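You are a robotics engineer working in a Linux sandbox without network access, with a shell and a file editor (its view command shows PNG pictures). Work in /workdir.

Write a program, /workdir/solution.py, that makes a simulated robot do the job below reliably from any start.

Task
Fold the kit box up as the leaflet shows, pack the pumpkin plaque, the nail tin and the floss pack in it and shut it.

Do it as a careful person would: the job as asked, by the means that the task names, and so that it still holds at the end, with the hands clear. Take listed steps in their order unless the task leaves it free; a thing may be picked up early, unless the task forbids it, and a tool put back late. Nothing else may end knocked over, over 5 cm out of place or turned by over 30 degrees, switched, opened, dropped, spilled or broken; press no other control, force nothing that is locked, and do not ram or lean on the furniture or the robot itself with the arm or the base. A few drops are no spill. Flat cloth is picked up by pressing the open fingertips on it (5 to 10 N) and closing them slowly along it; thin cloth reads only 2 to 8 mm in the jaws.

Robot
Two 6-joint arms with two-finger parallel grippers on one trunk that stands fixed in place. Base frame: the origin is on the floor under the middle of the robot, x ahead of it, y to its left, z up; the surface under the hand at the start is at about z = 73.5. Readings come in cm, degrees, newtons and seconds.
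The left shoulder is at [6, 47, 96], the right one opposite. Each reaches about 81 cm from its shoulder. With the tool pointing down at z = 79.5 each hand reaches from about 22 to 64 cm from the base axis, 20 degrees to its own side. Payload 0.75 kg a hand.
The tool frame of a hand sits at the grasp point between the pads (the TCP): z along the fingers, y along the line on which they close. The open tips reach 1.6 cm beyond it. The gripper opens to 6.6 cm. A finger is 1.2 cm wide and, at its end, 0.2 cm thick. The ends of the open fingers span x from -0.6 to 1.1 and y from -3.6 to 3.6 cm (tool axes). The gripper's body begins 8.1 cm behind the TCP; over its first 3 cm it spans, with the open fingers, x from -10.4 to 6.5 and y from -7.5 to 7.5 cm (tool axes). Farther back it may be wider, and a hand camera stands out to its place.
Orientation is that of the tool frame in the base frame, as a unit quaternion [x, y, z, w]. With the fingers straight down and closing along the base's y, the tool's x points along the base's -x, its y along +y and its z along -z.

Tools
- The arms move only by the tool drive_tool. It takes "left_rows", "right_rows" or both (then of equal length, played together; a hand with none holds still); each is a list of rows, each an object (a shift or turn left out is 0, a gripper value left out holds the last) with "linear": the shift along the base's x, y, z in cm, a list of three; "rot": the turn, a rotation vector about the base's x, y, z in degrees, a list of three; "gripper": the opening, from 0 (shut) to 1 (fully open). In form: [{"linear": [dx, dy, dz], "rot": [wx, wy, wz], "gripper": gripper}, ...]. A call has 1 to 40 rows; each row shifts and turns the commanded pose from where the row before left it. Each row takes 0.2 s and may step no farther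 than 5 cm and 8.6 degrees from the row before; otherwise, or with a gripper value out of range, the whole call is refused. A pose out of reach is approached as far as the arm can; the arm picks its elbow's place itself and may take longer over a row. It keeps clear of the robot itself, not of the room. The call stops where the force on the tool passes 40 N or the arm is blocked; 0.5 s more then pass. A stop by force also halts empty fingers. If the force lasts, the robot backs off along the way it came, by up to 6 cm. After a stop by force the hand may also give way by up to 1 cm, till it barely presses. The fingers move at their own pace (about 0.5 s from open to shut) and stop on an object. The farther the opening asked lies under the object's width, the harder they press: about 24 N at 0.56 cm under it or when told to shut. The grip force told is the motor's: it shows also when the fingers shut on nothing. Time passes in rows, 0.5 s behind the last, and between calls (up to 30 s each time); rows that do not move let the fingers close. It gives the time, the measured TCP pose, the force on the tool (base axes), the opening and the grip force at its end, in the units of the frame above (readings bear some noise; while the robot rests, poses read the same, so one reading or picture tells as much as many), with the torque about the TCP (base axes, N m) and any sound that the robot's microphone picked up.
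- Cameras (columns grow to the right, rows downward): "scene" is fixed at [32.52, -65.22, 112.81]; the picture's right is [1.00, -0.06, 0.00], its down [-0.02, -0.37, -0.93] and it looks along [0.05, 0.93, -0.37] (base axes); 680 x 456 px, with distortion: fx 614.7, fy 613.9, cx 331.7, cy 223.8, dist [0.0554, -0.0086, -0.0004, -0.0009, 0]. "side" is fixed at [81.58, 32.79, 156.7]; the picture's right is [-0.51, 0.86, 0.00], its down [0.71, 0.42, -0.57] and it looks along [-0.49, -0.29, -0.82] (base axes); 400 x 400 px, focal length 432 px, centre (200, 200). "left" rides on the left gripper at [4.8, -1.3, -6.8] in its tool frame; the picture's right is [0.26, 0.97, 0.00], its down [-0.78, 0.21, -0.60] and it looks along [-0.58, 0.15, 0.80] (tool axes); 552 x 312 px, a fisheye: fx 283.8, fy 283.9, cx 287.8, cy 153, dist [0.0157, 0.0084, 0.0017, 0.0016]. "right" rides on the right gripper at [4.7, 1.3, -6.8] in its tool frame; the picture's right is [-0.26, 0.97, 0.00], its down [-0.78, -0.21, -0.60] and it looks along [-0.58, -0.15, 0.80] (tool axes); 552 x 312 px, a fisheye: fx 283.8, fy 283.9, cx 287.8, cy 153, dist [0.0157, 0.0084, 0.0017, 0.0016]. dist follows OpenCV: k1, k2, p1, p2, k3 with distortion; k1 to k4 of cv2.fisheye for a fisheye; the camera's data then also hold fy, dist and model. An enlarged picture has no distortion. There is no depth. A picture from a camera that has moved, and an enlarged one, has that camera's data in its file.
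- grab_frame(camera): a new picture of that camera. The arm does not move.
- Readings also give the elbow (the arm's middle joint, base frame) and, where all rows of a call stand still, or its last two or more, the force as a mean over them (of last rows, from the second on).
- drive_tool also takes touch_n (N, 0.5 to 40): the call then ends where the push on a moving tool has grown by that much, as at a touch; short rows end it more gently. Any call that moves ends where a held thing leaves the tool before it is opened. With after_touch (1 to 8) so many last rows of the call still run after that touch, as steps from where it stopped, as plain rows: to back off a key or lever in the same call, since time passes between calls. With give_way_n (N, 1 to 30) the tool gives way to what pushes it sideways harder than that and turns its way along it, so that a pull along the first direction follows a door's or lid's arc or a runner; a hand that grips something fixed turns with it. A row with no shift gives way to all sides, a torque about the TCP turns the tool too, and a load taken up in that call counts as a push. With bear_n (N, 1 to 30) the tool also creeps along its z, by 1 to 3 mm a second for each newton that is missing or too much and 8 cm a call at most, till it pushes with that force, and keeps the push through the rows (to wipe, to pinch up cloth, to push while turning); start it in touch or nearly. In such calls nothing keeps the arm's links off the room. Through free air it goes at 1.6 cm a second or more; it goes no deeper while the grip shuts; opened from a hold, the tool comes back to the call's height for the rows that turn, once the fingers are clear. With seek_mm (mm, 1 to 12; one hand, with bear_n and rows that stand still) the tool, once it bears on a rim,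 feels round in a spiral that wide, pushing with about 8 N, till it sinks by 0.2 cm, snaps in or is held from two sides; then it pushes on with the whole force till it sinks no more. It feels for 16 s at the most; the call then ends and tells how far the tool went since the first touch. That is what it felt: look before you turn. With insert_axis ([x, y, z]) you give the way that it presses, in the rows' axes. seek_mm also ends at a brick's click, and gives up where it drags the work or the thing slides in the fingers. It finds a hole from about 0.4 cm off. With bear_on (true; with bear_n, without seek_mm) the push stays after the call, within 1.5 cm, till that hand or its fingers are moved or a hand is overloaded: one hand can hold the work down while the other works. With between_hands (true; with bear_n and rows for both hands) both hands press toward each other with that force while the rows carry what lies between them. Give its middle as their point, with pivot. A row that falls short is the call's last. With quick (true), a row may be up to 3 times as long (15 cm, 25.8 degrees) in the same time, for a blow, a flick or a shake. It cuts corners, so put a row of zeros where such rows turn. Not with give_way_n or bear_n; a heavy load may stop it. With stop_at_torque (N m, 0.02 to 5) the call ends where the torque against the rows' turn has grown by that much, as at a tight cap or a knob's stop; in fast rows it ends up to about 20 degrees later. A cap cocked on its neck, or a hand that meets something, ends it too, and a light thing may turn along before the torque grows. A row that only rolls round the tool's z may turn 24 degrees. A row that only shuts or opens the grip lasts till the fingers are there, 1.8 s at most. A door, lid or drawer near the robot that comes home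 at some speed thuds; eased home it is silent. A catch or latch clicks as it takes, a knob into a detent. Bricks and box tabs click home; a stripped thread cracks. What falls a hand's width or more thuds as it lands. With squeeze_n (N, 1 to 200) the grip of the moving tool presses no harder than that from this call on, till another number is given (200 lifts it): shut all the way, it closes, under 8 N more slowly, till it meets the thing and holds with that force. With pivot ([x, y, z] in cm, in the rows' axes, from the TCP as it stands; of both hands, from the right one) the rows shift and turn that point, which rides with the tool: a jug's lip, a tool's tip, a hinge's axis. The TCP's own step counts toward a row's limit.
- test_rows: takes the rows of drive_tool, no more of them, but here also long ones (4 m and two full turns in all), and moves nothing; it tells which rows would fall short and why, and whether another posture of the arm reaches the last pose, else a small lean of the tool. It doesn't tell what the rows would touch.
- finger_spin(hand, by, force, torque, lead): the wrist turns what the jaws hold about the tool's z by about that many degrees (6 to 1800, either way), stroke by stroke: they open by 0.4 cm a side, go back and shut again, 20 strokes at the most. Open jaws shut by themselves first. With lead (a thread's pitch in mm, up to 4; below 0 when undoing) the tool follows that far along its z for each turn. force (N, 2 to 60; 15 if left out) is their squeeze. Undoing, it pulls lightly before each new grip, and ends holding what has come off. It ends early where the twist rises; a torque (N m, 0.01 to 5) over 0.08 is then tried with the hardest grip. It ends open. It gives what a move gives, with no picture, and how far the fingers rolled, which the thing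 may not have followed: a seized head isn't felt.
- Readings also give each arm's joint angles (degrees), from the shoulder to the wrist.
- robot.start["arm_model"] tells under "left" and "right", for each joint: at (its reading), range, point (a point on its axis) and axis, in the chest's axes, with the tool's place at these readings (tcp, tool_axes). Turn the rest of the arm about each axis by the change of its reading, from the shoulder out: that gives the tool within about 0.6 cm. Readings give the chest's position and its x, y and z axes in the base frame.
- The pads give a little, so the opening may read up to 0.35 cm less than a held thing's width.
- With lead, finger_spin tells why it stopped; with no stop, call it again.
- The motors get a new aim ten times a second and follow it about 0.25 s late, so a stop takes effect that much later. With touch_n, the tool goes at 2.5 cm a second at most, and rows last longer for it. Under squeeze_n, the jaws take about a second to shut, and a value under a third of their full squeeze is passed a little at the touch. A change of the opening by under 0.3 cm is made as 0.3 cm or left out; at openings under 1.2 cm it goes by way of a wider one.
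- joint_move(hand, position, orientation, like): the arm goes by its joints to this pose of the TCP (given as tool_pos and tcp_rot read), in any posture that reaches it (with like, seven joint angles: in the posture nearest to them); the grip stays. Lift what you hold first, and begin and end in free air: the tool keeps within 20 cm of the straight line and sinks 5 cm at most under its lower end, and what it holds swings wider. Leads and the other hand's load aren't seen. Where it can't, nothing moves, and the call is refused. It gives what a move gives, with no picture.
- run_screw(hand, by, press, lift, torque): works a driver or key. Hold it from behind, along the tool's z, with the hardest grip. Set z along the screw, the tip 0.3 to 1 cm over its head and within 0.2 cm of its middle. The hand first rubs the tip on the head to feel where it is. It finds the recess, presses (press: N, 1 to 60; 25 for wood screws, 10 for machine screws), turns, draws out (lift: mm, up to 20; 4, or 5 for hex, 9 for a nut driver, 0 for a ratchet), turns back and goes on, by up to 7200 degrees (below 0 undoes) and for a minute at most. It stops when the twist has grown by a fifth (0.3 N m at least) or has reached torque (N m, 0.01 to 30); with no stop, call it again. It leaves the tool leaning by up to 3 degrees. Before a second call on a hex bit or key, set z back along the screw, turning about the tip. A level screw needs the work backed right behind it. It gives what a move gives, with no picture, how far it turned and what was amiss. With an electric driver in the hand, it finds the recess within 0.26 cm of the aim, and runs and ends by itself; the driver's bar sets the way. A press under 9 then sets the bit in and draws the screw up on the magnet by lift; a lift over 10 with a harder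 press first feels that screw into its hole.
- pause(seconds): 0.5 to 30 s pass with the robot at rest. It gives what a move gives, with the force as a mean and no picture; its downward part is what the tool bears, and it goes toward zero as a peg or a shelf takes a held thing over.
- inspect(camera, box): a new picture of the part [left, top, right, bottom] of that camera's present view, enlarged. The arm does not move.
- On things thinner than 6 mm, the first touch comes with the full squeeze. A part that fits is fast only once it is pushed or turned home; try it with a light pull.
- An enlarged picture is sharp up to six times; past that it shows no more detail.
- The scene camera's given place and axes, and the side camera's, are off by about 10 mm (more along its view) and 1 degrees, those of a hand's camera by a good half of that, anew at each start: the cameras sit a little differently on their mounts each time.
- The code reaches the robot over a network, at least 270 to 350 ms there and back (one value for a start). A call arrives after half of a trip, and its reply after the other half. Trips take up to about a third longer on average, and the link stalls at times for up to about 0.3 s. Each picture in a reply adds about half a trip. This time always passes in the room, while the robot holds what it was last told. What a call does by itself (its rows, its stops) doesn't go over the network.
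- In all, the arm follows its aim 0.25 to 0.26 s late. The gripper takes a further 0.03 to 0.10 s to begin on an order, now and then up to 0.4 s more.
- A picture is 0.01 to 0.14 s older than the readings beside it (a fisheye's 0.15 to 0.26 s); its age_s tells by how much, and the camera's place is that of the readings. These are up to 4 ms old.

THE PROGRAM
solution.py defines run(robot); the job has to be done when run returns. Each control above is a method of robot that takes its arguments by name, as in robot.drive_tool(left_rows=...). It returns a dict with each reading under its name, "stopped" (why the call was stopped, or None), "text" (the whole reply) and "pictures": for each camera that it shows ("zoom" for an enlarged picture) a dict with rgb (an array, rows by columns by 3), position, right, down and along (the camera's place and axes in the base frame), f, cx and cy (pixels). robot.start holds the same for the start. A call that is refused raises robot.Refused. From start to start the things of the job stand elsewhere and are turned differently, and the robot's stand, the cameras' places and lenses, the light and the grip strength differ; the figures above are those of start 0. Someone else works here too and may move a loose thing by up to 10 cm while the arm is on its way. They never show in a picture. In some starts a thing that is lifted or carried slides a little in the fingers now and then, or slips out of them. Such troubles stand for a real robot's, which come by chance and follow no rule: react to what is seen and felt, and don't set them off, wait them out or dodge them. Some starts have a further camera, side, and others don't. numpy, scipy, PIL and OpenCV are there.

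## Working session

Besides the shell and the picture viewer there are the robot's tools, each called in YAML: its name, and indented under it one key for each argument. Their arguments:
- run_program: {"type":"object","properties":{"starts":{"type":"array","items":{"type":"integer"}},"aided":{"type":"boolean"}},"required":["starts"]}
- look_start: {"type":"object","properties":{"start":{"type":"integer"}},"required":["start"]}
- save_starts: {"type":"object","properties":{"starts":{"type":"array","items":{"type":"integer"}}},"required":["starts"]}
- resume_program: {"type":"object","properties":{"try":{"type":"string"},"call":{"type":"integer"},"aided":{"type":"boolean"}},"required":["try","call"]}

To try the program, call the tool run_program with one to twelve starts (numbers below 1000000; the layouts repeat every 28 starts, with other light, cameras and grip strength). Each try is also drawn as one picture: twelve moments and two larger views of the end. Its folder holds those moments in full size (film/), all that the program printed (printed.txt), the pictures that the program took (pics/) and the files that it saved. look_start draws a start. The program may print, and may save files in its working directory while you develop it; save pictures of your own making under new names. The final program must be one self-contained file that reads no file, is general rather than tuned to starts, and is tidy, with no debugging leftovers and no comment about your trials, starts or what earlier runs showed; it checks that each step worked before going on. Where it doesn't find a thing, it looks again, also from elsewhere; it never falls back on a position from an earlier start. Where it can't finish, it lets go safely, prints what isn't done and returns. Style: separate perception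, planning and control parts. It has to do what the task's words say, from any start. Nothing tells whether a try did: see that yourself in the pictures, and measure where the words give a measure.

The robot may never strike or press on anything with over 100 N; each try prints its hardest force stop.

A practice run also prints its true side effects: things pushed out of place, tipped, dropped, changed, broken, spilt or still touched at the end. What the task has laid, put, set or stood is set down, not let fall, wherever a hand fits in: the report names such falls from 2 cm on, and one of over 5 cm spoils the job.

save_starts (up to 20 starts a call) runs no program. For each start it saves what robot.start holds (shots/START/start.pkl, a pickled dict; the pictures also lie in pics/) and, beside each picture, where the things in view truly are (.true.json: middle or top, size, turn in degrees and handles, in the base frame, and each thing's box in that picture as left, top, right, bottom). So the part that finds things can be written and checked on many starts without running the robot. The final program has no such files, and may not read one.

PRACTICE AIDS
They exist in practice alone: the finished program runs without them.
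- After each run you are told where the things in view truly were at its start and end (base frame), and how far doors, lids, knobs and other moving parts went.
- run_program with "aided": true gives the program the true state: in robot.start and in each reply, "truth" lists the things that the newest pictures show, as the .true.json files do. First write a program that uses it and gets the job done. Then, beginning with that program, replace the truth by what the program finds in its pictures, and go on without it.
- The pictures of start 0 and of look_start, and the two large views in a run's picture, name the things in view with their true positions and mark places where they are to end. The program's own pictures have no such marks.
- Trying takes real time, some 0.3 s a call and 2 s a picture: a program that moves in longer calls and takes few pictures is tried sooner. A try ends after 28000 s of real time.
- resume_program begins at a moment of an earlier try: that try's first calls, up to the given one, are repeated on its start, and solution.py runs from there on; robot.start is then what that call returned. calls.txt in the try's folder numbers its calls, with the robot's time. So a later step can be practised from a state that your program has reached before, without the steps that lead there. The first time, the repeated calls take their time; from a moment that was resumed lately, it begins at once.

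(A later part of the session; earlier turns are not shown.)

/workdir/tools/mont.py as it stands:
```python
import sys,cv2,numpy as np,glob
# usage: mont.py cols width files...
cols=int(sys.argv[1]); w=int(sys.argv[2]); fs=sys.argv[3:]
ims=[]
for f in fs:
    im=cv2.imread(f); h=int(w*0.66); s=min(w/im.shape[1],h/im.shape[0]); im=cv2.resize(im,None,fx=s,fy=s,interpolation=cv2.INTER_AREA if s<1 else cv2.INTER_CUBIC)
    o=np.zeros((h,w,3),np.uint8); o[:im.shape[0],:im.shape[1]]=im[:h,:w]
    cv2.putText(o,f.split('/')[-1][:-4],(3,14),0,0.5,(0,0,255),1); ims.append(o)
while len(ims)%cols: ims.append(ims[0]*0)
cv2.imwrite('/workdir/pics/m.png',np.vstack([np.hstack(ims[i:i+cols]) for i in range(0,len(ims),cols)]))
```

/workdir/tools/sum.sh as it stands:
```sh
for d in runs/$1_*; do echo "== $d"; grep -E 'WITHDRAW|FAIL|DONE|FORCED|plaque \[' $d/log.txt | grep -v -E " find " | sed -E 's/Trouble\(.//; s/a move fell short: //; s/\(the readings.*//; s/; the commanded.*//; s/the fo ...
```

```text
truly, at the end (base frame, cm): kit box middle [33.0, 17.3, 73.6], turned 9.0 degrees; kit box inside top [33.0, 17.5, 73.8], turned 9.0 degrees; nail tin middle [31.0, 14.3, 74.6], turned -82.0 degrees; floss pack middle [35.8, 14.9, 74.6], turned 98.0 degrees; string-art panel middle [36.8, -39.0, 74.9], turned -90.0 degrees; kit box back wall middle [31.9, 25.0, 76.3], turned to 87.8 degrees (shut 90.0, open 0.0); string pin middle [26.8, -23.4, 75.9], turned -90.0 degrees; kit box left back ear middle [27.2, 23.9, 76.3], turned to 89.6 degrees (shut 90.0, open 0.0); stem cutout middle [30.5, -56.4, 74.1], turned -20.0 degrees; string pin middle [30.8, -23.4, 75.9], turned -90.0 degrees; kit box right back ear middle [36.6, 25.3, 76.3], turned to 90.4 degrees (shut 90.0, open 0.0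); string pin middle [34.8, -23.4, 75.9], turned -90.0 degrees; string pin middle [38.8, -23.4, 75.9], turned -90.0 degrees; kit box lid middle [32.9, 18.0, 78.8], turned to 93.5 degrees (shut 90.0, open 0.0); leaf cutout middle [40.8, -57.0, 74.1], turned 70.0 degrees; string pin middle [26.8, -18.6, 75.9], turned -90.0 degrees
truly, parts that move: kit box inner wall turns from 90 (shut) to 0 (open) degrees: -0 at the start, -0.5 to 119.7 on the way, 89.3 at the end; kit box right back ear turns from 90 (shut) to 0 (open) degrees: 0 at the start, -14.6 to 172 on the way, 90.4 at the end; kit box right side turns from 90 (shut) to 0 (open) degrees: -0 at the start, -0 to 143.6 on the way, 89.7 at the end; kit box back wall turns from 90 (shut) to 0 (open) degrees: -0 at the start, -1.4 to 90.6 on the way, 87.8 at the end; kit box right lid wing turns from 90 (shut) to 0 (open) degrees: 0 at the start, 0 to 172 on the way, 93.3 at the end; kit box right front ear turns from 90 (shut) to 0 (open) degrees: -0 at the start, -14.4 to 161.8 on the way, 89.6 at the end; kit box lid turns from 90 (shut) to 0 (open) degrees: 0 at the start, -0.4 to 93.6 on the way, 93.5 at the end; kit box front wall turns from 90 (shut) to 0 (open) degrees: -0 at the start, -0.1 to 91.3 on the way, 89.5 at the end

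start 87: the program ran to its end; ended at 2553 s after 931 calls; force stops 0; side effects: none; picture: runs/099_start87/film.png
truly, at the start (base frame, cm): kit box middle [31.3, 12.6, 73.6], turned 9.0 degrees; pumpkin plaque middle [43.8, -8.7, 74.3], turned -58.0 degrees; kit box inside top [31.3, 12.8, 73.8], turned 9.0 degrees; nail tin middle [30.7, -12.1, 74.3], turned -27.0 degrees; floss pack middle [55.9, -3.7, 74.3], turned -104.0 degrees; kit box right side middle [41.5, 14.2, 73.6], turned to -0.0 degrees (shut 90.0, open 0.0); kit box front wall middle [32.9, 2.4, 73.6], turned to -0.0 degrees (shut 90.0, open 0.0); kit box back wall middle [29.7, 22.8, 73.6], turned to -0.0 degrees (shut 90.0, open 0.0); kit box left side middle [21.1, 11.0, 73.6], turned to -0.0 degrees (shut 90.0, open 0.0); kit box wall top middle [33.4, -0.5, 73.6], turned to -0.0 degrees (shut 90.0, open 0.0); kit box right front ear middle [43.1, 4.1, 73.6], turned to -0.0 degrees (shut 90.0, open 0.0); kit box right back ear middle [39.9, 24.4, 73.6], turned to 0.0 degrees (shut 90.0, open 0.0); kit box left front ear middle [22.8, 0.9, 73.6], turned to -0.0 degrees (shut 90.0, open 0.0); kit box inner wall middle [33.9, -3.4, 73.6], turned to -0.0 degrees (shut 90.0, open 0.0); kit box left back ear middle [19.6, 21.2, 73.6], turned to 0.0 degrees (shut 90.0, open 0.0); string pin middle [26.8, -18.6, 75.9], turned -90.0 degrees
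truly, at the end (base frame, cm): kit box middle [39.9, 15.9, 73.6], turned -3.0 degrees; pumpkin plaque middle [39.9, 19.2, 74.6], turned 89.0 degrees; kit box inside top [39.9, 16.1, 73.8], turned -3.0 degrees; nail tin middle [37.2, 13.3, 74.6], turned -92.0 degrees; floss pack middle [42.3, 13.3, 74.6], turned 87.0 degrees; string-art panel middle [36.8, -39.0, 74.9], turned -90.0 degrees; string pin middle [26.8, -23.4, 75.9], turned -90.0 degrees; string pin middle [30.8, -23.4, 75.9], turned -90.0 degrees; stem cutout middle [30.5, -56.4, 74.1], turned -20.0 degrees; string pin middle [34.8, -23.4, 75.9], turned -90.0 degrees; string pin middle [38.8, -23.4, 75.9], turned -90.0 degrees; kit box left back ear middle [35.5, 23.4, 76.3], turned to 90.0 degrees (shut 90.0, open 0.0); leaf cutout middle [40.8, -57.0, 74.1], turned 70.0 degrees; string pin middle [26.8, -18.6, 75.9], turned -90.0 degrees; string pin middle [30.8, -18.6, 75.9], turned -90.0 degrees; string pin middle [42.8, -23.4, 75.9], turned -90.0 degrees
truly, parts that move: kit box right side turns from 90 (shut) to 0 (open) degrees: -0 at the start, -0 to 146 on the way, 89.6 at the end; kit box front wall turns from 90 (shut) to 0 (open) degrees: -0 at the start, -0.5 to 90.6 on the way, 89.5 at the end; kit box back wall turns from 90 (shut) to 0 (open) degrees: -0 at the start, -1.7 to 90.6 on the way, 87.8 at the end; kit box left side turns from 90 (shut) to 0 (open) degrees: -0 at the start, -0 to 147 on the way, 89.6 at the end; kit box wall top turns from 90 (shut) to 0 (open) degrees: -0 at the start, -0 to 91.5 on the way, 90.5 at the end; kit box right front ear turns from 90 (shut) to 0 (open) degrees: -0 at the start, -20.1 to 159.8 on the way, 89.6 at the end; kit box right back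 ear turns from 90 (shut) to 0 (open) degrees: 0 at the start, -20.3 to 172 on the way, 90 at the end; kit box left front ear turns from 90 (shut) to 0 (open) degrees: -0 at the start, -22.6 to 165.4 on the way, 89.6 at the end

start 90: the program ran to its end; ended at 3357 s after 1117 calls; force stops 1, the hardest at 40 N; side effects: none; picture: runs/099_start90/film.png
truly, at the start (base frame, cm): kit box middle [34.5, 17.0, 73.6], turned 38.0 degrees; pumpkin plaque middle [57.9, 3.8, 74.3], turned 91.0 degrees; kit box inside top [34.4, 17.1, 73.8], turned 38.0 degrees; nail tin middle [43.9, -14.5, 74.3], turned 2.0 degrees; floss pack middle [48.7, -4.0, 74.3], turned 42.0 degrees; kit box right side middle [42.6, 23.3, 73.6], turned to -0.0 degrees (shut 90.0, open 0.0); kit box right back ear middle [36.3, 31.4, 73.6], turned to 0.0 degrees (shut 90.0, open 0.0); kit box back wall middle [28.1, 25.1, 73.6], turned to -0.0 degrees (shut 90.0, open 0.0); kit box right front ear middle [48.9, 15.3, 73.6], turned to -0.0 degrees (shut 90.0, open 0.0); leaflet middle [58.2, 39.9, 86.8], turned -59.0 degrees; kit box left front ear middle [32.7, 2.5, 73.6], turned to -0.0 degrees (shut 90.0, open 0.0); kit box right lid wing middle [29.1, 38.8, 73.6], turned to 0.0 degrees (shut 90.0, open 0.0); kit box front wall middle [40.9, 8.8, 73.6], turned to -0.0 degrees (shut 90.0, open 0.0); kit box lid middle [22.1, 32.8, 73.6], turned to 0.0 degrees (shut 90.0, open 0.0); kit box wall top middle [42.7, 6.5, 73.6], turned to -0.0 degrees (shut 90.0, open 0.0); kit box inner wall middle [44.6, 4.2, 73.6], turned to -0.0 degrees (shut 90.0, open 0.0)
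truly, at the end (base frame, cm): kit box middle [41.4, 8.3, 73.6], turned 12.0 degrees; pumpkin plaque middle [40.7, 11.5, 74.6], turned 101.0 degrees; kit box inside top [41.3, 8.5, 73.8], turned 12.0 degrees; nail tin middle [39.4, 5.4, 74.6], turned 103.0 degrees; floss pack middle [44.9, 6.2, 74.6], turned 102.0 degrees; kit box lid flap middle [39.9, 15.4, 93.8], turned to -6.8 degrees (shut 90.0, open 0.0); kit box lid middle [39.5, 17.4, 84.7], turned to 53.4 degrees (shut 90.0, open 0.0); kit box left lid wing middle [33.0, 13.9, 84.5], turned to 95.7 degrees (shut 90.0, open 0.0); kit box right lid wing middle [46.8, 16.8, 84.5], turned to 94.1 degrees (shut 90.0, open 0.0); leaflet middle [58.6, 40.1, 86.8], turned -58.0 degrees; kit box back wall middle [39.4, 17.5, 75.7], turned to 50.9 degrees (shut 90.0, open 0.0); kit box left back ear middle [35.2, 14.6, 76.3], turned to 89.2 degrees (shut 90.0, open 0.0); kit box right back ear middle [44.5, 16.5, 76.3], turned to 89.6 degrees (shut 90.0, open 0.0)
truly, parts that move: kit box right side turns from 90 (shut) to 0 (open) degrees: -0 at the start, -0 to 145 on the way, 89.7 at the end; kit box right back ear turns from 90 (shut) to 0 (open) degrees: 0 at the start, -17.7 to 172 on the way, 89.6 at the end; kit box back wall turns from 90 (shut) to 0 (open) degrees: -0 at the start, -1.6 to 90.6 on the way, 50.9 at the end; kit box right front ear turns from 90 (shut) to 0 (open) degrees: -0 at the start, -17.5 to 166.9 on the way, 89.6 at the end; kit box left front ear turns from 90 (shut) to 0 (open) degrees: -0 at the start, -15.6 to 163.7 on the way, 89.6 at the end; kit box right lid wing turns from 90 (shut) to 0 (open) degrees: 0 at the start, 0 to 171.7 on the way, 94.1 at the end; kit box front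 wall turns from 90 (shut) to 0 (open) degrees: -0 at the start, -0.2 to 90.6 on the way, 89.5 at the end; kit box lid turns from 90 (shut) to 0 (open) degrees: 0 at the start, -1.1 to 91.5 on the way, 53.4 at the end

start 92: the program ran to its end; ended at 73 s after 29 calls; force stops 0; side effects: none; picture: runs/099_start92/film.png
truly, at the start (base frame, cm): kit box middle [29.2, 9.3, 73.6], turned 44.0 degrees; pumpkin plaque middle [58.3, 11.1, 74.3], turned 109.0 degrees; kit box inside top [29.1, 9.4, 73.8], turned 44.0 degrees; nail tin middle [44.2, -13.7, 74.3], turned -138.0 degrees; floss pack middle [51.7, -7.8, 74.3], turned 74.0 degrees; kit box left front ear middle [29.0, -5.3, 73.6], turned to -0.0 degrees (shut 90.0, open 0.0); kit box inner wall middle [40.5, -2.4, 73.6], turned to -0.0 degrees (shut 90.0, open 0.0); kit box wall top middle [38.5, -0.2, 73.6], turned to -0.0 degrees (shut 90.0, open 0.0); kit box front wall middle [36.4, 1.9, 73.6], turned to -0.0 degrees (shut 90.0, open 0.0); string pin middle [53.3, -15.4, 75.9], turned -45.0 degrees; kit box left side middle [21.8, 2.1, 73.6], turned to -0.0 degrees (shut 90.0, open 0.0); string pin middle [56.1, -12.6, 75.9], turned -45.0 degrees; kit box right side middle [36.6, 16.5, 73.6], turned to -0.0 degrees (shut 90.0, open 0.0); kit box right front ear middle [43.7, 9.1, 73.6], turned to -0.0 degrees (shut 90.0, open 0.0); kit box right back ear middle [29.4, 23.8, 73.6], turned to 0.0 degrees (shut 90.0, open 0.0); string pin middle [56.7, -18.8, 75.9], turned -45.0 degrees
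truly, at the end (base frame, cm): kit box middle [29.2, 9.3, 73.6], turned 44.0 degrees; pumpkin plaque middle [58.3, 11.1, 74.3], turned 109.0 degrees; kit box inside top [29.1, 9.4, 73.8], turned 44.0 degrees; nail tin middle [44.2, -13.7, 74.3], turned -138.0 degrees; floss pack middle [51.7, -7.8, 74.3], turned 74.0 degrees; kit box right lid wing middle [21.5, 30.4, 73.6], turned to 0.0 degrees (shut 90.0, open 0.0); kit box right back ear middle [29.4, 23.8, 73.6], turned to 0.0 degrees (shut 90.0, open 0.0); kit box lid middle [15.1, 23.7, 73.6], turned to 0.0 degrees (shut 90.0, open 0.0); kit box lid flap middle [8.6, 30.4, 73.6], turned to 0.0 degrees (shut 90.0, open 0.0); kit box back wall middle [22.0, 16.7, 73.6], turned to -0.0 degrees (shut 90.0, open 0.0); kit box right side middle [36.6, 16.5, 73.6], turned to -0.0 degrees (shut 90.0, open 0.0); kit box left lid wing middle [8.3, 17.5, 73.6], turned to 0.0 degrees (shut 90.0, open 0.0)
truly, parts that move: kit box left front ear turns from 90 (shut) to 0 (open) degrees: -0 at the start, -0 to -0 on the way, -0 at the end; kit box inner wall turns from 90 (shut) to 0 (open) degrees: -0 at the start, -0 to -0 on the way, -0 at the end; kit box wall top turns from 90 (shut) to 0 (open) degrees: -0 at the start, -0 to -0 on the way, -0 at the end; kit box front wall turns from 90 (shut) to 0 (open) degrees: -0 at the start, -0 to -0 on the way, -0 at the end; kit box left side turns from 90 (shut) to 0 (open) degrees: -0 at the start, -0 to -0 on the way, -0 at the end; kit box right side turns from 90 (shut) to 0 (open) degrees: -0 at the start, -0 to -0 on the way, -0 at the end; kit box right front ear turns from 90 (shut) to 0 (open) degrees: -0 at the start, -0 to -0 on the way, -0 at the end; kit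 box right back ear turns from 90 (shut) to 0 (open) degrees: 0 at the start, 0 to 0 on the way, 0 at the end

start 97: the program ran to its end; ended at 2769 s after 978 calls; force stops 1, the hardest at 40 N; side effects: none; picture: runs/099_start97/film.png
truly, at the start (base frame, cm): kit box middle [32.6, 22.5, 73.6], turned 54.0 degrees; pumpkin plaque middle [59.3, 14.0, 74.3], turned 17.0 degrees; kit box inside top [32.5, 22.6, 73.8], turned 54.0 degrees; nail tin middle [31.5, -1.8, 74.3], turned 175.0 degrees; floss pack middle [48.1, 2.2, 74.3], turned 32.0 degrees; leaflet middle [46.0, 47.5, 86.8], turned -29.0 degrees; kit box right side middle [38.8, 30.8, 73.6], turned to -0.0 degrees (shut 90.0, open 0.0); kit box right back ear middle [30.5, 36.9, 73.6], turned to 0.0 degrees (shut 90.0, open 0.0); kit box right front ear middle [47.0, 24.7, 73.6], turned to -0.0 degrees (shut 90.0, open 0.0); kit box back wall middle [24.3, 28.7, 73.6], turned to -0.0 degrees (shut 90.0, open 0.0); kit box right lid wing middle [21.7, 42.1, 73.6], turned to 0.0 degrees (shut 90.0, open 0.0); kit box front wall middle [41.0, 16.4, 73.6], turned to -0.0 degrees (shut 90.0, open 0.0); string pin middle [46.2, -8.3, 75.9], turned -45.0 degrees; kit box wall top middle [43.4, 14.6, 73.6], turned to -0.0 degrees (shut 90.0, open 0.0); kit box lid middle [16.4, 34.5, 73.6], turned to 0.0 degrees (shut 90.0, open 0.0); kit box left front ear middle [34.8, 8.2, 73.6], turned to -0.0 degrees (shut 90.0, open 0.0)
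truly, at the end (base frame, cm): kit box middle [34.5, -1.3, 73.6], turned -8.0 degrees; pumpkin plaque middle [35.0, 2.2, 74.6], turned 80.0 degrees; kit box inside top [34.5, -1.2, 73.8], turned -8.0 degrees; nail tin middle [31.5, -3.6, 74.6], turned -96.0 degrees; floss pack middle [36.7, -4.4, 74.6], turned 82.0 degrees; leaflet middle [46.1, 48.0, 86.8], turned -28.0 degrees; kit box wall top middle [33.5, -8.6, 79.0], turned to 90.2 degrees (shut 90.0, open 0.0); kit box front wall middle [33.5, -8.9, 76.3], turned to 89.5 degrees (shut 90.0, open 0.0); kit box left front ear middle [28.8, -8.0, 76.3], turned to 89.6 degrees (shut 90.0, open 0.0); kit box inner wall middle [33.6, -8.2, 76.3], turned to 89.0 degrees (shut 90.0, open 0.0); kit box right front ear middle [38.2, -9.2, 76.3], turned to 89.6 degrees (shut 90.0, open 0.0); kit box lid flap middle [33.6, -7.8, 76.4], turned to 86.2 degrees (shut 90.0, open 0.0)
truly, parts that move: kit box right side turns from 90 (shut) to 0 (open) degrees: -0 at the start, -0 to 146 on the way, 89.7 at the end; kit box right back ear turns from 90 (shut) to 0 (open) degrees: 0 at the start, -19.1 to 172 on the way, 90.6 at the end; kit box right front ear turns from 90 (shut) to 0 (open) degrees: -0 at the start, -19 to 162.1 on the way, 89.6 at the end; kit box back wall turns from 90 (shut) to 0 (open) degrees: -0 at the start, -1.6 to 90.6 on the way, 87.8 at the end; kit box right lid wing turns from 90 (shut) to 0 (open) degrees: 0 at the start, 0 to 170.8 on the way, 93.1 at the end; kit box front wall turns from 90 (shut) to 0 (open) degrees: -0 at the start, -0.1 to 90.8 on the way, 89.5 at the end; kit box wall top turns from 90 (shut) to 0 (open) degrees: -0 at the start, -0.1 to 91 on the way, 90.2 at the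 end; kit box lid turns from 90 (shut) to 0 (open) degrees: 0 at the start, -0.5 to 93.7 on the way, 93.6 at the end

start 98: the program ran to its end; ended at 2562 s after 895 calls; force stops 2, the hardest at 40 N; side effects: none; picture: runs/099_start98/film.png
truly, at the start (base frame, cm): kit box middle [28.5, 9.0, 73.6], turned -8.0 degrees; pumpkin plaque middle [46.6, -11.5, 74.3], turned -92.0 degrees; kit box inside top [28.5, 9.1, 73.8], turned -8.0 degrees; nail tin middle [21.2, -15.1, 74.3], turned -31.0 degrees; floss pack middle [37.4, -16.4, 74.3], turned -5.0 degrees; string pin middle [34.8, -23.6, 75.9], turned -90.0 degrees; string pin middle [38.8, -23.6, 75.9], turned -90.0 degrees; string pin middle [30.8, -23.6, 75.9], turned -90.0 degrees; string pin middle [34.8, -28.4, 75.9], turned -90.0 degrees; string pin middle [38.8, -28.4, 75.9], turned -90.0 degrees; string pin middle [42.8, -23.6, 75.9], turned -90.0 degrees; string pin middle [30.8, -28.4, 75.9], turned -90.0 degrees; kit box right side middle [38.7, 7.6, 73.6], turned to -0.0 degrees (shut 90.0, open 0.0); string pin middle [26.8, -23.6, 75.9], turned -90.0 degrees; string pin middle [42.8, -28.4, 75.9], turned -90.0 degrees; string pin middle [26.8, -28.4, 75.9], turned -90.0 degrees
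truly, at the end (base frame, cm): kit box middle [43.7, 13.2, 73.6], turned -5.0 degrees; pumpkin plaque middle [44.1, 16.8, 74.6], turned 87.0 degrees; kit box inside top [43.7, 13.4, 73.8], turned -5.0 degrees; nail tin middle [41.0, 10.7, 74.6], turned -94.0 degrees; floss pack middle [46.1, 10.4, 74.6], turned 86.0 degrees; string pin middle [30.8, -28.4, 75.9], turned -90.0 degrees; string-art panel middle [36.8, -44.0, 74.9], turned -90.0 degrees; string pin middle [34.8, -28.4, 75.9], turned -90.0 degrees; string pin middle [26.8, -28.4, 75.9], turned -90.0 degrees; string pin middle [38.8, -28.4, 75.9], turned -90.0 degrees; string pin middle [42.8, -28.4, 75.9], turned -90.0 degrees; string pin middle [30.8, -23.6, 75.9], turned -90.0 degrees; string pin middle [34.8, -23.6, 75.9], turned -90.0 degrees; string pin middle [26.8, -23.6, 75.9], turned -90.0 degrees; pin holder middle [34.8, -26.0, 74.5], turned -90.0 degrees; string pin middle [38.8, -23.6, 75.9], turned -90.0 degrees
truly, parts that move: kit box right side turns from 90 (shut) to 0 (open) degrees: -0 at the start, -0 to 147.4 on the way, 89.7 at the end; kit box back wall turns from 90 (shut) to 0 (open) degrees: -0 at the start, -1.6 to 90.6 on the way, 87.8 at the end; kit box right back ear turns from 90 (shut) to 0 (open) degrees: 0 at the start, -23.7 to 172 on the way, 89.6 at the end; kit box front wall turns from 90 (shut) to 0 (open) degrees: -0 at the start, -0.1 to 90.7 on the way, 89.5 at the end; kit box right front ear turns from 90 (shut) to 0 (open) degrees: -0 at the start, -23.5 to 168.8 on the way, 89.6 at the end; kit box left side turns from 90 (shut) to 0 (open) degrees: -0 at the start, -0 to 145.3 on the way, 89.7 at the end; kit box wall top turns from 90 (shut) to 0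 (open) degrees: -0 at the start, -0.2 to 93.1 on the way, 91.9 at the end; kit box lid turns from 90 (shut) to 0 (open) degrees: 0 at the start, -0.5 to 94.6 on the way, 94.5 at the end

start 99: the program ran to its end; ended at 2616 s after 944 calls; force stops 0; side effects: none; picture: runs/099_start99/film.png
truly, at the start (base frame, cm): kit box middle [33.2, 15.0, 73.6], turned 72.0 degrees; pumpkin plaque middle [59.0, 7.0, 74.3], turned 4.0 degrees; kit box inside top [33.0, 15.1, 73.8], turned 72.0 degrees; nail tin middle [40.1, -11.1, 74.3], turned 42.0 degrees; floss pack middle [52.3, -4.9, 74.3], turned -84.0 degrees; kit box left front ear middle [39.8, 2.1, 73.6], turned to -0.0 degrees (shut 90.0, open 0.0); kit box left side middle [30.0, 5.2, 73.6], turned to -0.0 degrees (shut 90.0, open 0.0); string pin middle [53.3, -15.4, 75.9], turned -45.0 degrees; leaflet middle [58.0, 38.2, 86.8], turned -35.0 degrees; string pin middle [56.1, -12.6, 75.9], turned -45.0 degrees; kit box right side middle [36.4, 24.8, 73.6], turned to -0.0 degrees (shut 90.0, open 0.0); kit box right front ear middle [46.1, 21.7, 73.6], turned to -0.0 degrees (shut 90.0, open 0.0); kit box left back ear middle [20.3, 8.4, 73.6], turned to 0.0 degrees (shut 90.0, open 0.0); string pin middle [56.7, -18.8, 75.9], turned -45.0 degrees; string pin middle [59.0, -9.7, 75.9], turned -45.0 degrees; kit box front wall middle [43.0, 11.8, 73.6], turned to -0.0 degrees (shut 90.0, open 0.0)
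truly, at the end (base frame, cm): kit box middle [34.0, 7.3, 73.6], turned -1.0 degrees; pumpkin plaque middle [33.6, 10.5, 74.6], turned 89.0 degrees; kit box inside top [34.0, 7.5, 73.8], turned -1.0 degrees; nail tin middle [31.5, 3.9, 74.6], turned 91.0 degrees; floss pack middle [36.3, 4.6, 74.6], turned 91.0 degrees; leaflet middle [58.1, 38.3, 86.8], turned -35.0 degrees; kit box left back ear middle [29.4, 14.7, 76.3], turned to 89.5 degrees (shut 90.0, open 0.0); kit box back wall middle [34.1, 15.1, 76.3], turned to 87.8 degrees (shut 90.0, open 0.0); kit box right back ear middle [38.8, 14.6, 76.3], turned to 89.5 degrees (shut 90.0, open 0.0); kit box lid middle [34.0, 8.0, 78.6], turned to 94.8 degrees (shut 90.0, open 0.0); kit box left lid wing middle [27.1, 7.9, 76.6], turned to 97.0 degrees (shut 90.0, open 0.0); kit box left side middle [26.3, 7.4, 76.3], turned to 89.7 degrees (shut 90.0, open 0.0)
truly, parts that move: kit box left front ear turns from 90 (shut) to 0 (open) degrees: -0 at the start, -15.1 to 163.7 on the way, 89.6 at the end; kit box left side turns from 90 (shut) to 0 (open) degrees: -0 at the start, -0 to 144.4 on the way, 89.7 at the end; kit box right side turns from 90 (shut) to 0 (open) degrees: -0 at the start, -0 to 147 on the way, 90.2 at the end; kit box right front ear turns from 90 (shut) to 0 (open) degrees: -0 at the start, -22.2 to 163.7 on the way, 89.6 at the end; kit box left back ear turns from 90 (shut) to 0 (open) degrees: 0 at the start, -15.3 to 172 on the way, 89.5 at the end; kit box front wall turns from 90 (shut) to 0 (open) degrees: -0 at the start, -0.1 to 90.8 on the way, 89.5 at the end; kit box right back ear turns from 90 (shut) to 0 (open) degrees: 0 at the start, -22.4 to 172 on the way, 89.5 at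 the end; kit box wall top turns from 90 (shut) to 0 (open) degrees: -0 at the start, -0.1 to 93.9 on the way, 92.6 at the end

start 102: the program ran to its end; ended at 2613 s after 930 calls; force stops 0; side effects: none; picture: runs/099_start102/film.png
truly, at the start (base frame, cm): kit box middle [39.5, 17.7, 73.6], turned -3.0 degrees; pumpkin plaque middle [60.4, -5.0, 74.3], turned -115.0 degrees; kit box inside top [39.5, 17.8, 73.8], turned -3.0 degrees; nail tin middle [23.8, -5.1, 74.3], turned -13.0 degrees; floss pack middle [40.2, -11.1, 74.3], turned 79.0 degrees; leaflet middle [62.8, 25.9, 86.8], turned -93.0 degrees; kit box right back ear middle [50.2, 27.4, 73.6], turned to 0.0 degrees (shut 90.0, open 0.0); kit box back wall middle [39.9, 28.0, 73.6], turned to -0.0 degrees (shut 90.0, open 0.0); kit box right lid wing middle [49.6, 37.7, 73.6], turned to 0.0 degrees (shut 90.0, open 0.0); kit box lid middle [40.4, 37.8, 73.6], turned to 0.0 degrees (shut 90.0, open 0.0); kit box right side middle [49.8, 17.2, 73.6], turned to -0.0 degrees (shut 90.0, open 0.0); string pin middle [30.8, -18.6, 75.9], turned -90.0 degrees; string pin middle [34.8, -18.6, 75.9], turned -90.0 degrees; string pin middle [26.8, -18.6, 75.9], turned -90.0 degrees; string pin middle [38.8, -18.6, 75.9], turned -90.0 degrees; string pin middle [30.8, -23.4, 75.9], turned -90.0 degrees
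truly, at the end (base frame, cm): kit box middle [41.6, 14.7, 73.6], turned -7.0 degrees; pumpkin plaque middle [41.9, 18.0, 74.6], turned 84.0 degrees; kit box inside top [41.7, 14.8, 73.8], turned -7.0 degrees; nail tin middle [38.5, 12.4, 74.6], turned -98.0 degrees; floss pack middle [43.9, 11.8, 74.6], turned 82.0 degrees; string-art panel middle [36.8, -39.0, 74.9], turned -90.0 degrees; stem cutout middle [30.5, -56.4, 74.1], turned -20.0 degrees; string pin middle [26.8, -23.4, 75.9], turned -90.0 degrees; string pin middle [30.8, -23.4, 75.9], turned -90.0 degrees; string pin middle [34.8, -23.4, 75.9], turned -90.0 degrees; string pin middle [38.8, -23.4, 75.9], turned -90.0 degrees; kit box left back ear middle [37.9, 22.6, 76.3], turned to 89.5 degrees (shut 90.0, open 0.0); leaf cutout middle [40.8, -57.0, 74.1], turned 70.0 degrees; string pin middle [26.8, -18.6, 75.9], turned -90.0 degrees; string pin middle [42.8, -23.4, 75.9], turned -90.0 degrees; string pin middle [30.8, -18.6, 75.9], turned -90.0 degrees
truly, parts that move: kit box right back ear turns from 90 (shut) to 0 (open) degrees: 0 at the start, -15.5 to 172 on the way, 89.5 at the end; kit box back wall turns from 90 (shut) to 0 (open) degrees: -0 at the start, -1.6 to 90.6 on the way, 87.8 at the end; kit box right lid wing turns from 90 (shut) to 0 (open) degrees: 0 at the start, 0 to 172 on the way, 93.9 at the end; kit box lid turns from 90 (shut) to 0 (open) degrees: 0 at the start, -0.5 to 94.7 on the way, 94.7 at the end; kit box right side turns from 90 (shut) to 0 (open) degrees: -0 at the start, -0 to 144.2 on the way, 89.7 at the end; kit box left back ear turns from 90 (shut) to 0 (open) degrees: 0 at the start, -13.2 to 171.4 on the way, 89.5 at the end; kit box left lid wing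 turns from 90 (shut) to 0 (open) degrees: 0 at the start, 0 to 169.1 on the way, 89.9 at the end; kit box lid flap turns from 90 (shut) to 0 (open) degrees: 0 at the start, 0 to 121.1 on the way, 84.8 at the end

start 104: the program ran to its end; ended at 2406 s after 892 calls; force stops 1, the hardest at 45 N; side effects: none; picture: runs/099_start104/film.png
truly, at the start (base frame, cm): kit box middle [27.0, 14.1, 73.6], turned 19.0 degrees; pumpkin plaque middle [50.3, -4.3, 74.3], turned -6.0 degrees; kit box inside top [27.0, 14.3, 73.8], turned 19.0 degrees; nail tin middle [25.0, -11.6, 74.3], turned 24.0 degrees; floss pack middle [35.5, -11.0, 74.3], turned 74.0 degrees; string pin middle [34.8, -18.6, 75.9], turned -90.0 degrees; string pin middle [30.8, -18.6, 75.9], turned -90.0 degrees; string pin middle [38.8, -18.6, 75.9], turned -90.0 degrees; string pin middle [26.8, -18.6, 75.9], turned -90.0 degrees; string pin middle [42.8, -18.6, 75.9], turned -90.0 degrees; string pin middle [34.8, -23.4, 75.9], turned -90.0 degrees; string pin middle [30.8, -23.4, 75.9], turned -90.0 degrees; string pin middle [38.8, -23.4, 75.9], turned -90.0 degrees; pin holder middle [34.8, -21.0, 74.5], turned -90.0 degrees; string pin middle [26.8, -23.4, 75.9], turned -90.0 degrees; kit box inner wall middle [32.2, -1.3, 73.6], turned to -0.0 degrees (shut 90.0, open 0.0)
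truly, at the end (base frame, cm): kit box middle [35.5, 19.5, 73.6], turned 2.0 degrees; pumpkin plaque middle [35.1, 23.0, 74.6], turned 92.0 degrees; kit box inside top [35.5, 19.7, 73.8], turned 2.0 degrees; nail tin middle [33.1, 17.1, 74.6], turned 92.0 degrees; floss pack middle [38.3, 16.8, 74.6], turned 92.0 degrees; string-art panel middle [36.8, -39.0, 74.9], turned -90.0 degrees; kit box back wall middle [35.2, 27.3, 76.3], turned to 87.8 degrees (shut 90.0, open 0.0); string pin middle [30.8, -23.4, 75.9], turned -90.0 degrees; string pin middle [26.8, -23.4, 75.9], turned -90.0 degrees; string pin middle [34.8, -23.4, 75.9], turned -90.0 degrees; stem cutout middle [30.5, -56.4, 74.1], turned -20.0 degrees; kit box right back ear middle [39.9, 27.0, 76.3], turned to 89.5 degrees (shut 90.0, open 0.0); string pin middle [38.8, -23.4, 75.9], turned -90.0 degrees; kit box lid middle [35.5, 20.2, 78.7], turned to 94.4 degrees (shut 90.0, open 0.0); string pin middle [42.8, -23.4, 75.9], turned -90.0 degrees; leaf cutout middle [40.8, -57.0, 74.1], turned 70.0 degrees
truly, parts that move: kit box inner wall turns from 90 (shut) to 0 (open) degrees: -0 at the start, -0.4 to 117.8 on the way, 88.2 at the end; kit box right side turns from 90 (shut) to 0 (open) degrees: -0 at the start, -0 to 144.5 on the way, 89.7 at the end; kit box front wall turns from 90 (shut) to 0 (open) degrees: -0 at the start, -0.2 to 90.7 on the way, 89.5 at the end; kit box right front ear turns from 90 (shut) to 0 (open) degrees: -0 at the start, -16 to 165.2 on the way, 89.6 at the end; kit box back wall turns from 90 (shut) to 0 (open) degrees: -0 at the start, -1.7 to 90.5 on the way, 87.8 at the end; kit box wall top turns from 90 (shut) to 0 (open) degrees: -0 at the start, -0.1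 to 92.4 on the way, 91.1 at the end; kit box right back ear turns from 90 (shut) to 0 (open) degrees: 0 at the start, -16.1 to 172 on the way, 89.5 at the end; kit box left side turns from 90 (shut) to 0 (open) degrees: -0 at the start, -0 to 144.2 on the way, 89.7 at the end
```

```bash
cd /workdir && cp -r src old/src_099 && sh tools/sum.sh 099 | head -150
```

```text
== runs/099_start102
929 DONE 2306s
== runs/099_start104
688 WITHDRAW stopped in row 7 (left hand): passed its limit at 45 N 
891 DONE 2143s
== runs/099_start79
769 WITHDRAW stopped in row 7 (left hand): the held thing left the tool
925 DONE 2322s
== runs/099_start80
214 WITHDRAW stopped in row 4 (left hand): passed its limit at 40 N 
775 WITHDRAW stopped in row 5 (left hand): passed its limit at 40 N 
786 WITHDRAW stopped in row 11 (left hand): passed its limit at 43 N 
804 WITHDRAW stopped in row 11 (left hand): passed its limit at 41 N 
822 WITHDRAW stopped in row 10 (left hand): passed its limit at 40 N 
850 WITHDRAW stopped in row 9 (left hand): passed its limit at 40 N 
868 WITHDRAW stopped in row 9 (left hand): passed its limit at 41 N 
881 WITHDRAW stopped in row 7 (left hand): passed its limit at 46 N 
1091 DONE 3004s
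== runs/099_start84
920 DONE 2250s
== runs/099_start85
918 DONE 2240s
== runs/099_start87
816 WITHDRAW the item was not grasped')
930 DONE 2243s
== runs/099_start90
217 WITHDRAW stopped in row 9 (left hand): passed its limit at 40 N 
744 WITHDRAW stopped in row 7 (left hand): the held thing left the tool
774 WITHDRAW stopped in row 8 (right hand): the held thing left the tool
927 WITHDRAW row 6 (row 6: joint 6 at its end (1 is at the shoulder); short by 0.5 cm and 5.0 degrees)')
1113 FAIL the lid does not stay shut') [('experiment', 2410), ('work', 2270), ('shut_lid', 2253)]
1113 WITHDRAW the lid does not stay shut')
== runs/099_start92
25 FAIL the left camera saw too little of the blank') [('g', 2322), ('set_up', 2258), ('set_up', 1936), ('calibrate', 1919)]
25 WITHDRAW the left camera saw too little of the blank')
== runs/099_start97
65 WITHDRAW stopped in row 2 (left hand): passed its limit at 40 N 
446 WITHDRAW something holds the hand up')
977 DONE 2498s
== runs/099_start98
146 WITHDRAW stopped in row 3 (left hand): passed its limit at 40 N 
586 WITHDRAW stopped in row 5 (left hand): passed its limit at 40 N 
894 DONE 2231s
== runs/099_start99
943 DONE 2360s
```

```bash
cd /workdir && cat runs/099_start92/printed.txt | tail -40; cut -c1-260 runs/099_start92/log.txt | tail -80; ls runs/099_start92 runs/099_start92/pics
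```

```text
25 FAIL Trouble('the left camera saw too little of the blank') [('g', 2322), ('set_up', 2258), ('set_up', 1936), ('calibrate', 1919)]
25 WITHDRAW Trouble('the left camera saw too little of the blank')
runs/099_start92:
calls.txt
film
film.png
log.txt
pics
printed.txt
solution.py

runs/099_start92/pics:
000_left.json
000_left.png
000_right.json
000_right.png
000_scene.json
000_scene.png
000_side.json
000_side.png
006_left.json
006_left.png
009_left.json
009_left.png
011_left.json
011_left.png
014_left.json
014_left.png
017_left.json
017_left.png
019_left.json
019_left.png
022_left.json
022_left.png
024_left.json
024_left.png
028_left.json
028_left.png
030_left.json
030_left.png
034_left.json
034_left.png
```

```bash
cd /workdir && cat src/j_look.py; cat runs/099_start92/calls.txt | cut -c1-200
```

```text
# ================================================================ the job
class Lookout:
    """Moves the hands' cameras about, and keeps what is known of the box, the items and the room.

    fresh are the hinges seen since the box was last touched, fixed those that can no longer turn.
    """
    STATIONS = {'left': [(30, 12, 0, 22), (30, 34, 0, 22), (42, 24, 0, 0), (42, 4, 0, -8)],
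                'right': [(28, -34, 75, 0), (44, -34, 100, 0), (42, -10, 0, 0), (28, -12, 0, 20)]}
    ATTITUDES = {'left': [(0, 20, 0), (60, 20, 80), (0, 35, 90), (0, 15, -90), (-90, 30, 0), (-90, 30, 180),
                          (-170, 20, 170)],
                 'right': [(0, 25, -90), (50, 5, -120), (90, 25, -120), (140, 15, 180), (90, 10, 0), (-30, 35, -120)]}
    HAUNTS = [(28, -14), (42, -16), (54, -6), (52, 10), (36, 2), (28, 14), (42, 26)]

    def __init__(self, crew):
        self.crew, self.arms, self.planner = crew, crew.arms, crew.planner
        self.box, self.angles, self.fresh, self.fixed = lying((35, 15, 0), BOX_LEVEL), dict(FLAT), set(), set()

    def believe(self, box, angles):
        self.box, self.angles = box, angles
        self.crew.floor = TABLE + max(np.vstack(panel_outlines(angles))[:, 2].max(), 5) + 2.5

    def look_from(self, side, pose, margin=5):
        self.crew.travel(side, pose)
        return self.arms[side].look(margin)

    def survey(self, side):
        """Pictures of the table from above all that stands on it."""
        poses = [frame(downward(yaw, lean), (x, y, TABLE + TALLEST + 2)) for x, y, yaw, lean in self.STATIONS[side]]
        return [self.look_from(side, self.planner.nearest_clear(side, pose), 30) for pose in poses]

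    def calibrate(self, side, target):
        """Find the errors of an arm and its camera from pictures of the flat blank; gives these, and its pose."""
        arm, box, sightings, views = self.arms[side], self.box, [], []
        for attitude in self.ATTITUDES[side]:
            pose = self.planner.viewpoint(side, apply(box, target), downward(*attitude), 25 if views else 31)
            views.append(self.look_from(side, self.planner.nearest_clear(side, pose), 30))
            guess = locate_box(views[-1:], box, FLAT, 4, 9)
            fit = fit_rims(views[-1:], guess, FLAT, [1.5] * 3 + [4] * 3, {}, 30 if len(sightings) < 3 else 20)
            if fit.share > 0.7 and fit.count > 70:
                sightings.append(arm.calibration.sighting(views[-1], fit))
                arm.calibration, box = arm.calibration.refined(sightings, box)
        if len(sightings) < 4:
            raise Trouble(f'the {side} camera saw too little of the blank')
        fingers = copy.copy(views[0])
        fingers.rgb = np.percentile([view.rgb for view in views], 85, axis=0).astype(np.float32)
        arm.calibration, box = arm.calibration.refined(sightings, box, fingers)
        return views, box

    def map_room(self, views, witnesses):
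        """Map the obstacles; space counts as free where so many views show it to be."""
        known = [apply(self.box, outline) for outline in panel_outlines(self.angles)]
        known += [apply(pose, face) for item, pose in self.planner.items.items() for face in item.faces]
        heights = [Room.heights_from(view, known) for side in views for view in views[side]]
        self.planner.room = Room(with_leaning_leaflet(ndimage.grey_opening(np.sort(heights, 0)[witnesses - 1], 6)))

    def set_up(self):
        views = {'left': self.survey('left')}
        self.box = locate_box(views['left'], find_blank(views['left']), FLAT, 2, 6)
        self.map_room(views, 1)
        more, self.box = self.calibrate('left', (0, 2, 0))
        views['left'] = [self.arms['left'].calibration.place_camera(view, 8) for view in views['left'] + more]
        views['right'] = self.survey('right')
        self.map_room(views, 1)
        more, seen = self.calibrate('right', (0, -8, 0))
        right = self.arms['right']
        right.calibration = right.calibration.anchored(self.box @ inv(seen))
        views['right'] = [right.calibration.place_camera(view, 8) for view in views['right'] + more]
        self.map_room(views, 2)
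        for item in ITEMS:
            pose = item.find(views['left'] + views['right'], (40, 0, ITEM_TOP), 32)
            self.planner.items[item] = self.search(item, self.box) if pose is None else pose
        self.map_room(views, 2)

    def observe(self, ranges, side, least_views):
        """Find the box's pose anew, and the angles of the hinges in ranges, which may stand anywhere in theirs."""
        views, hinges, found = [], list(ranges), False
        frames = panel_frames(self.angles)
        target = np.mean([apply(frames[name], PANELS[name].outline).mean(0) for name in hinges or ['base']], 0) * 0.6
        for _ in range(4):
            lost = bool(views) and not found
            pose = self.planner.outlook(side, apply(self.box, target), 28 + 6 * lost, self.crew.floor, views,
                                        lambda view: doubt_left(views + [view], self.box, self.angles, hinges))
            views.append(self.look_from(side, pose))
            fit, lead = track_box(views, self.box, self.angles, ranges, *((15, 45) if lost else (4, 15)))
            found = fit.share > 0.6 and fit.count > 50
            if found:
                self.believe(fit.box, fit.angles)
                self.fresh.update(hinges)
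                sure = lead > 6 and doubt_left(views, self.box, self.angles, hinges) < 4 + 1.5 * len(hinges)
                if len(views) >= (least_views if sure else 3):
                    return
            elif lost:
                ranges = {**ranges, **{name: (angle - 40, angle + 20) for name, angle in self.angles.items()
                                       if angle > 10 and name not in self.fixed.union(ranges)}}
        raise Trouble('the box is not as expected')

    def spot(self, item, near, taken):
        """Look for an item near a point, with the nearer hand and apart from the views taken, which gain this one."""
        side = min(SIGN, key=lambda side: norm(shoulder(side) - near) + 6 * SIGN[side])
        pose = self.planner.outlook(side, near, 26, self.crew.floor, taken, lambda view: 4 * view.camera[2, 2])
        taken.append(self.look_from(side, pose))
        return item.find(taken[-1:], near, 14)

    def search(self, item, *likely):
        """Look for an item at its likely poses and in the box, then all over the table.

        Where it turns up off the place that was looked at, a second view has to show it too.
        """
        places, views = [pose[:2, 3] for pose in (*likely, self.box)], []
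        haunts = sorted(self.HAUNTS, key=lambda place: norm(place - places[0]))
        for place in places * 2 + haunts * 2:
            pose = self.spot(item, np.r_[place, ITEM_TOP], views)
            if pose is not None and norm(pose[:2, 3] - place) > 3:
                pose = self.spot(item, pose[:3, 3], views[-1:])
            if pose is not None:
                return pose
        raise Trouble(f'the {item.name} was not found')

    def confirm(self, item, haul):
        """Look at an item from above its grasp, and note its pose; gives whether the haul still fits it."""
        before = self.planner.items[item]
        above = shifted(before @ haul.grasp.pose @ frame(origin=2.5 * X), (ABOVE + 1) * Z)
        pose = item.find([self.look_from(haul.side, self.planner.nearest_clear(haul.side, above))], before[:3, 3], 3)
        pose = self.search(item, before) if pose is None else pose
        self.planner.items[item] = pose = pose @ frame(turn(Z, 180 * (pose[:3, 0] @ before[:3, 0] < 0)))
        return norm(place_of(inv(before) @ pose) / (1.5, 1.5, 15)) < 1
1 1.9 s joint_move
2 3.0 s joint_move
3 8.4 s drive_tool
4 11.7 s drive_tool
5 12.1 s grab_frame
6 15.6 s drive_tool
7 15.9 s grab_frame
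8 19.4 s drive_tool
9 19.7 s grab_frame
10 23.4 s drive_tool
11 23.7 s grab_frame
12 28.9 s drive_tool
13 29.4 s grab_frame
14 33.0 s drive_tool
15 33.4 s grab_frame
16 38.9 s drive_tool
17 39.4 s grab_frame
18 43.5 s drive_tool
19 44.0 s grab_frame
20 49.5 s drive_tool
21 49.9 s grab_frame
22 54.5 s drive_tool
23 54.8 s grab_frame
24 60.4 s drive_tool
25 60.8 s grab_frame
26 62.7 s drive_tool
27 64.0 s drive_tool
28 65.0 s joint_move
29 72.4 s drive_tool
```

```bash
cd /workdir && cat src/e_calib.py; python3 tools/mont.py 3 552 runs/099_start92/pics/0*_left.png; ls pics/m.png
```

```text
# ---------------------------------------------------------------- the errors of an arm and its camera
Sighting = namedtuple('Sighting', 'q box weight')


class Calibration:
    """Errors of the joints' readings (6), the camera's mount (6), the arm's height (1) and its sag (2).

    The anchor ties the arm's frame to that of the other arm.
    """
    SPREAD = np.array([0.01, 1, 1, 2.5, 2, 2] + [0.7] * 3 + [0.6] * 3 + [0.2, 0.4, 0.4])

    def __init__(self, side, told_lens, errors=np.zeros(15), anchor=np.eye(4)):
        self.side, self.told_lens, self.errors, self.anchor = side, told_lens, errors, anchor
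        self.lens, self.stand = told_lens @ twist(errors[6:12]), anchor @ frame(origin=errors[12] * Z)

    def anchored(self, shift):
        return Calibration(self.side, self.told_lens, self.errors, shift @ self.anchor)

    def offsets(self, q):
        return self.errors[:6] + sag(q, *self.errors[13:])

    def hand(self, q):
        """The hand's true pose at these readings."""
        return self.stand @ links(self.side, q + self.offsets(q))[2]

    def readings(self, hand):
        q = joint_angles(self.side, inv(self.stand) @ hand)
        return q - self.offsets(q)

    def joints_of(self, view):
        return joint_angles(self.side, view.told @ inv(self.told_lens))

    def place_camera(self, view, margin=5):
        """Give the view its camera's true pose, and hide the robot in it."""
        view.camera = self.hand(self.joints_of(view)) @ self.lens
        view.hide_fingers(self.lens, view.opening, margin)
        view.hide_beam()
        return view

    def sighting(self, view, fit):
        """The blank's pose in the camera's frame, with a matrix that weighs the errors of the camera's pose."""
        box = inv(view.camera) @ fit.box
        carry = np.stack([untwist(box @ twist(1e-4 * e) @ inv(box)) for e in np.eye(6)], 1) * 1e4
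        covariance = carry @ fit.covariance[:6, :6] @ carry.T + np.diag([0.06] * 3 + [0.12] * 3) ** 2
        return Sighting(self.joints_of(view), box, np.linalg.cholesky(inv(covariance)).T)

    def finger_pixels(self, view):
        points, ways = finger_outline()
        pixels, ahead = (view.pixels(apply(inv(self.lens), p)) for p in (points, points + 0.01 * ways))
        return pixels, unit(ahead - pixels) @ [[0, -1], [1, 0]]

    def finger_edges(self, view, reach):
        """Where the picture goes from dark finger to bright ground near each point of the outline."""
        pixels, across = self.finger_pixels(view)
        steps = np.arange(-reach, reach + 0.1, 0.25)
        brightness = view.sample(pixels[:, None] + across[:, None] * steps[:, None]).mean(-1)
        return pixels + across * steps[ndimage.gaussian_filter1d(brightness, 3, order=1).argmax(1)][:, None]

    def refined(self, sightings, box, fingers=None):
        """The calibration and the blank's pose that explain the sightings.

        fingers is a view of the open fingers against a bright ground.
        """
        def unpack(x):
            return Calibration(self.side, self.told_lens, x[:15], self.anchor), box @ lying(x[15:], 0)

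        def misses(x, edges):
            trial, pose = unpack(x)
            cameras = trial.hand(np.array([s.q for s in sightings])) @ trial.lens
            parts = [s.weight @ untwist(inv(camera) @ pose @ inv(s.box)) for s, camera in zip(sightings, cameras)]
            if edges is not None:
                pixels, across = trial.finger_pixels(fingers)
                parts.append(np.sum((pixels - edges) * across, 1) / 0.7)
            return np.concatenate(parts + [x / np.r_[self.SPREAD, 5, 5, 10]])

        x = np.r_[self.errors, 0, 0, 0]
        for reach in (None, None, None) if fingers is None else (None, 14, 14, 10, 6, 4, 3):
            edges = reach and unpack(x)[0].finger_edges(fingers, reach)
            miss, step = misses(x, edges), 0 * x
            jacobian = np.stack([misses(x + 1e-4 * e, edges) - miss for e in np.eye(18)], 1) * 1e4
            for scale in (np.inf, 8, 4, 3, 2):
                weight = 1 / (1 + ((miss + jacobian @ step) / scale) ** 2)
                weight[-18:] = 1
                step = -np.linalg.solve(jacobian.T @ (jacobian * weight[:, None]), jacobian.T @ (weight * miss))
            x = x + step
        return unpack(x)
pics/m.png
```

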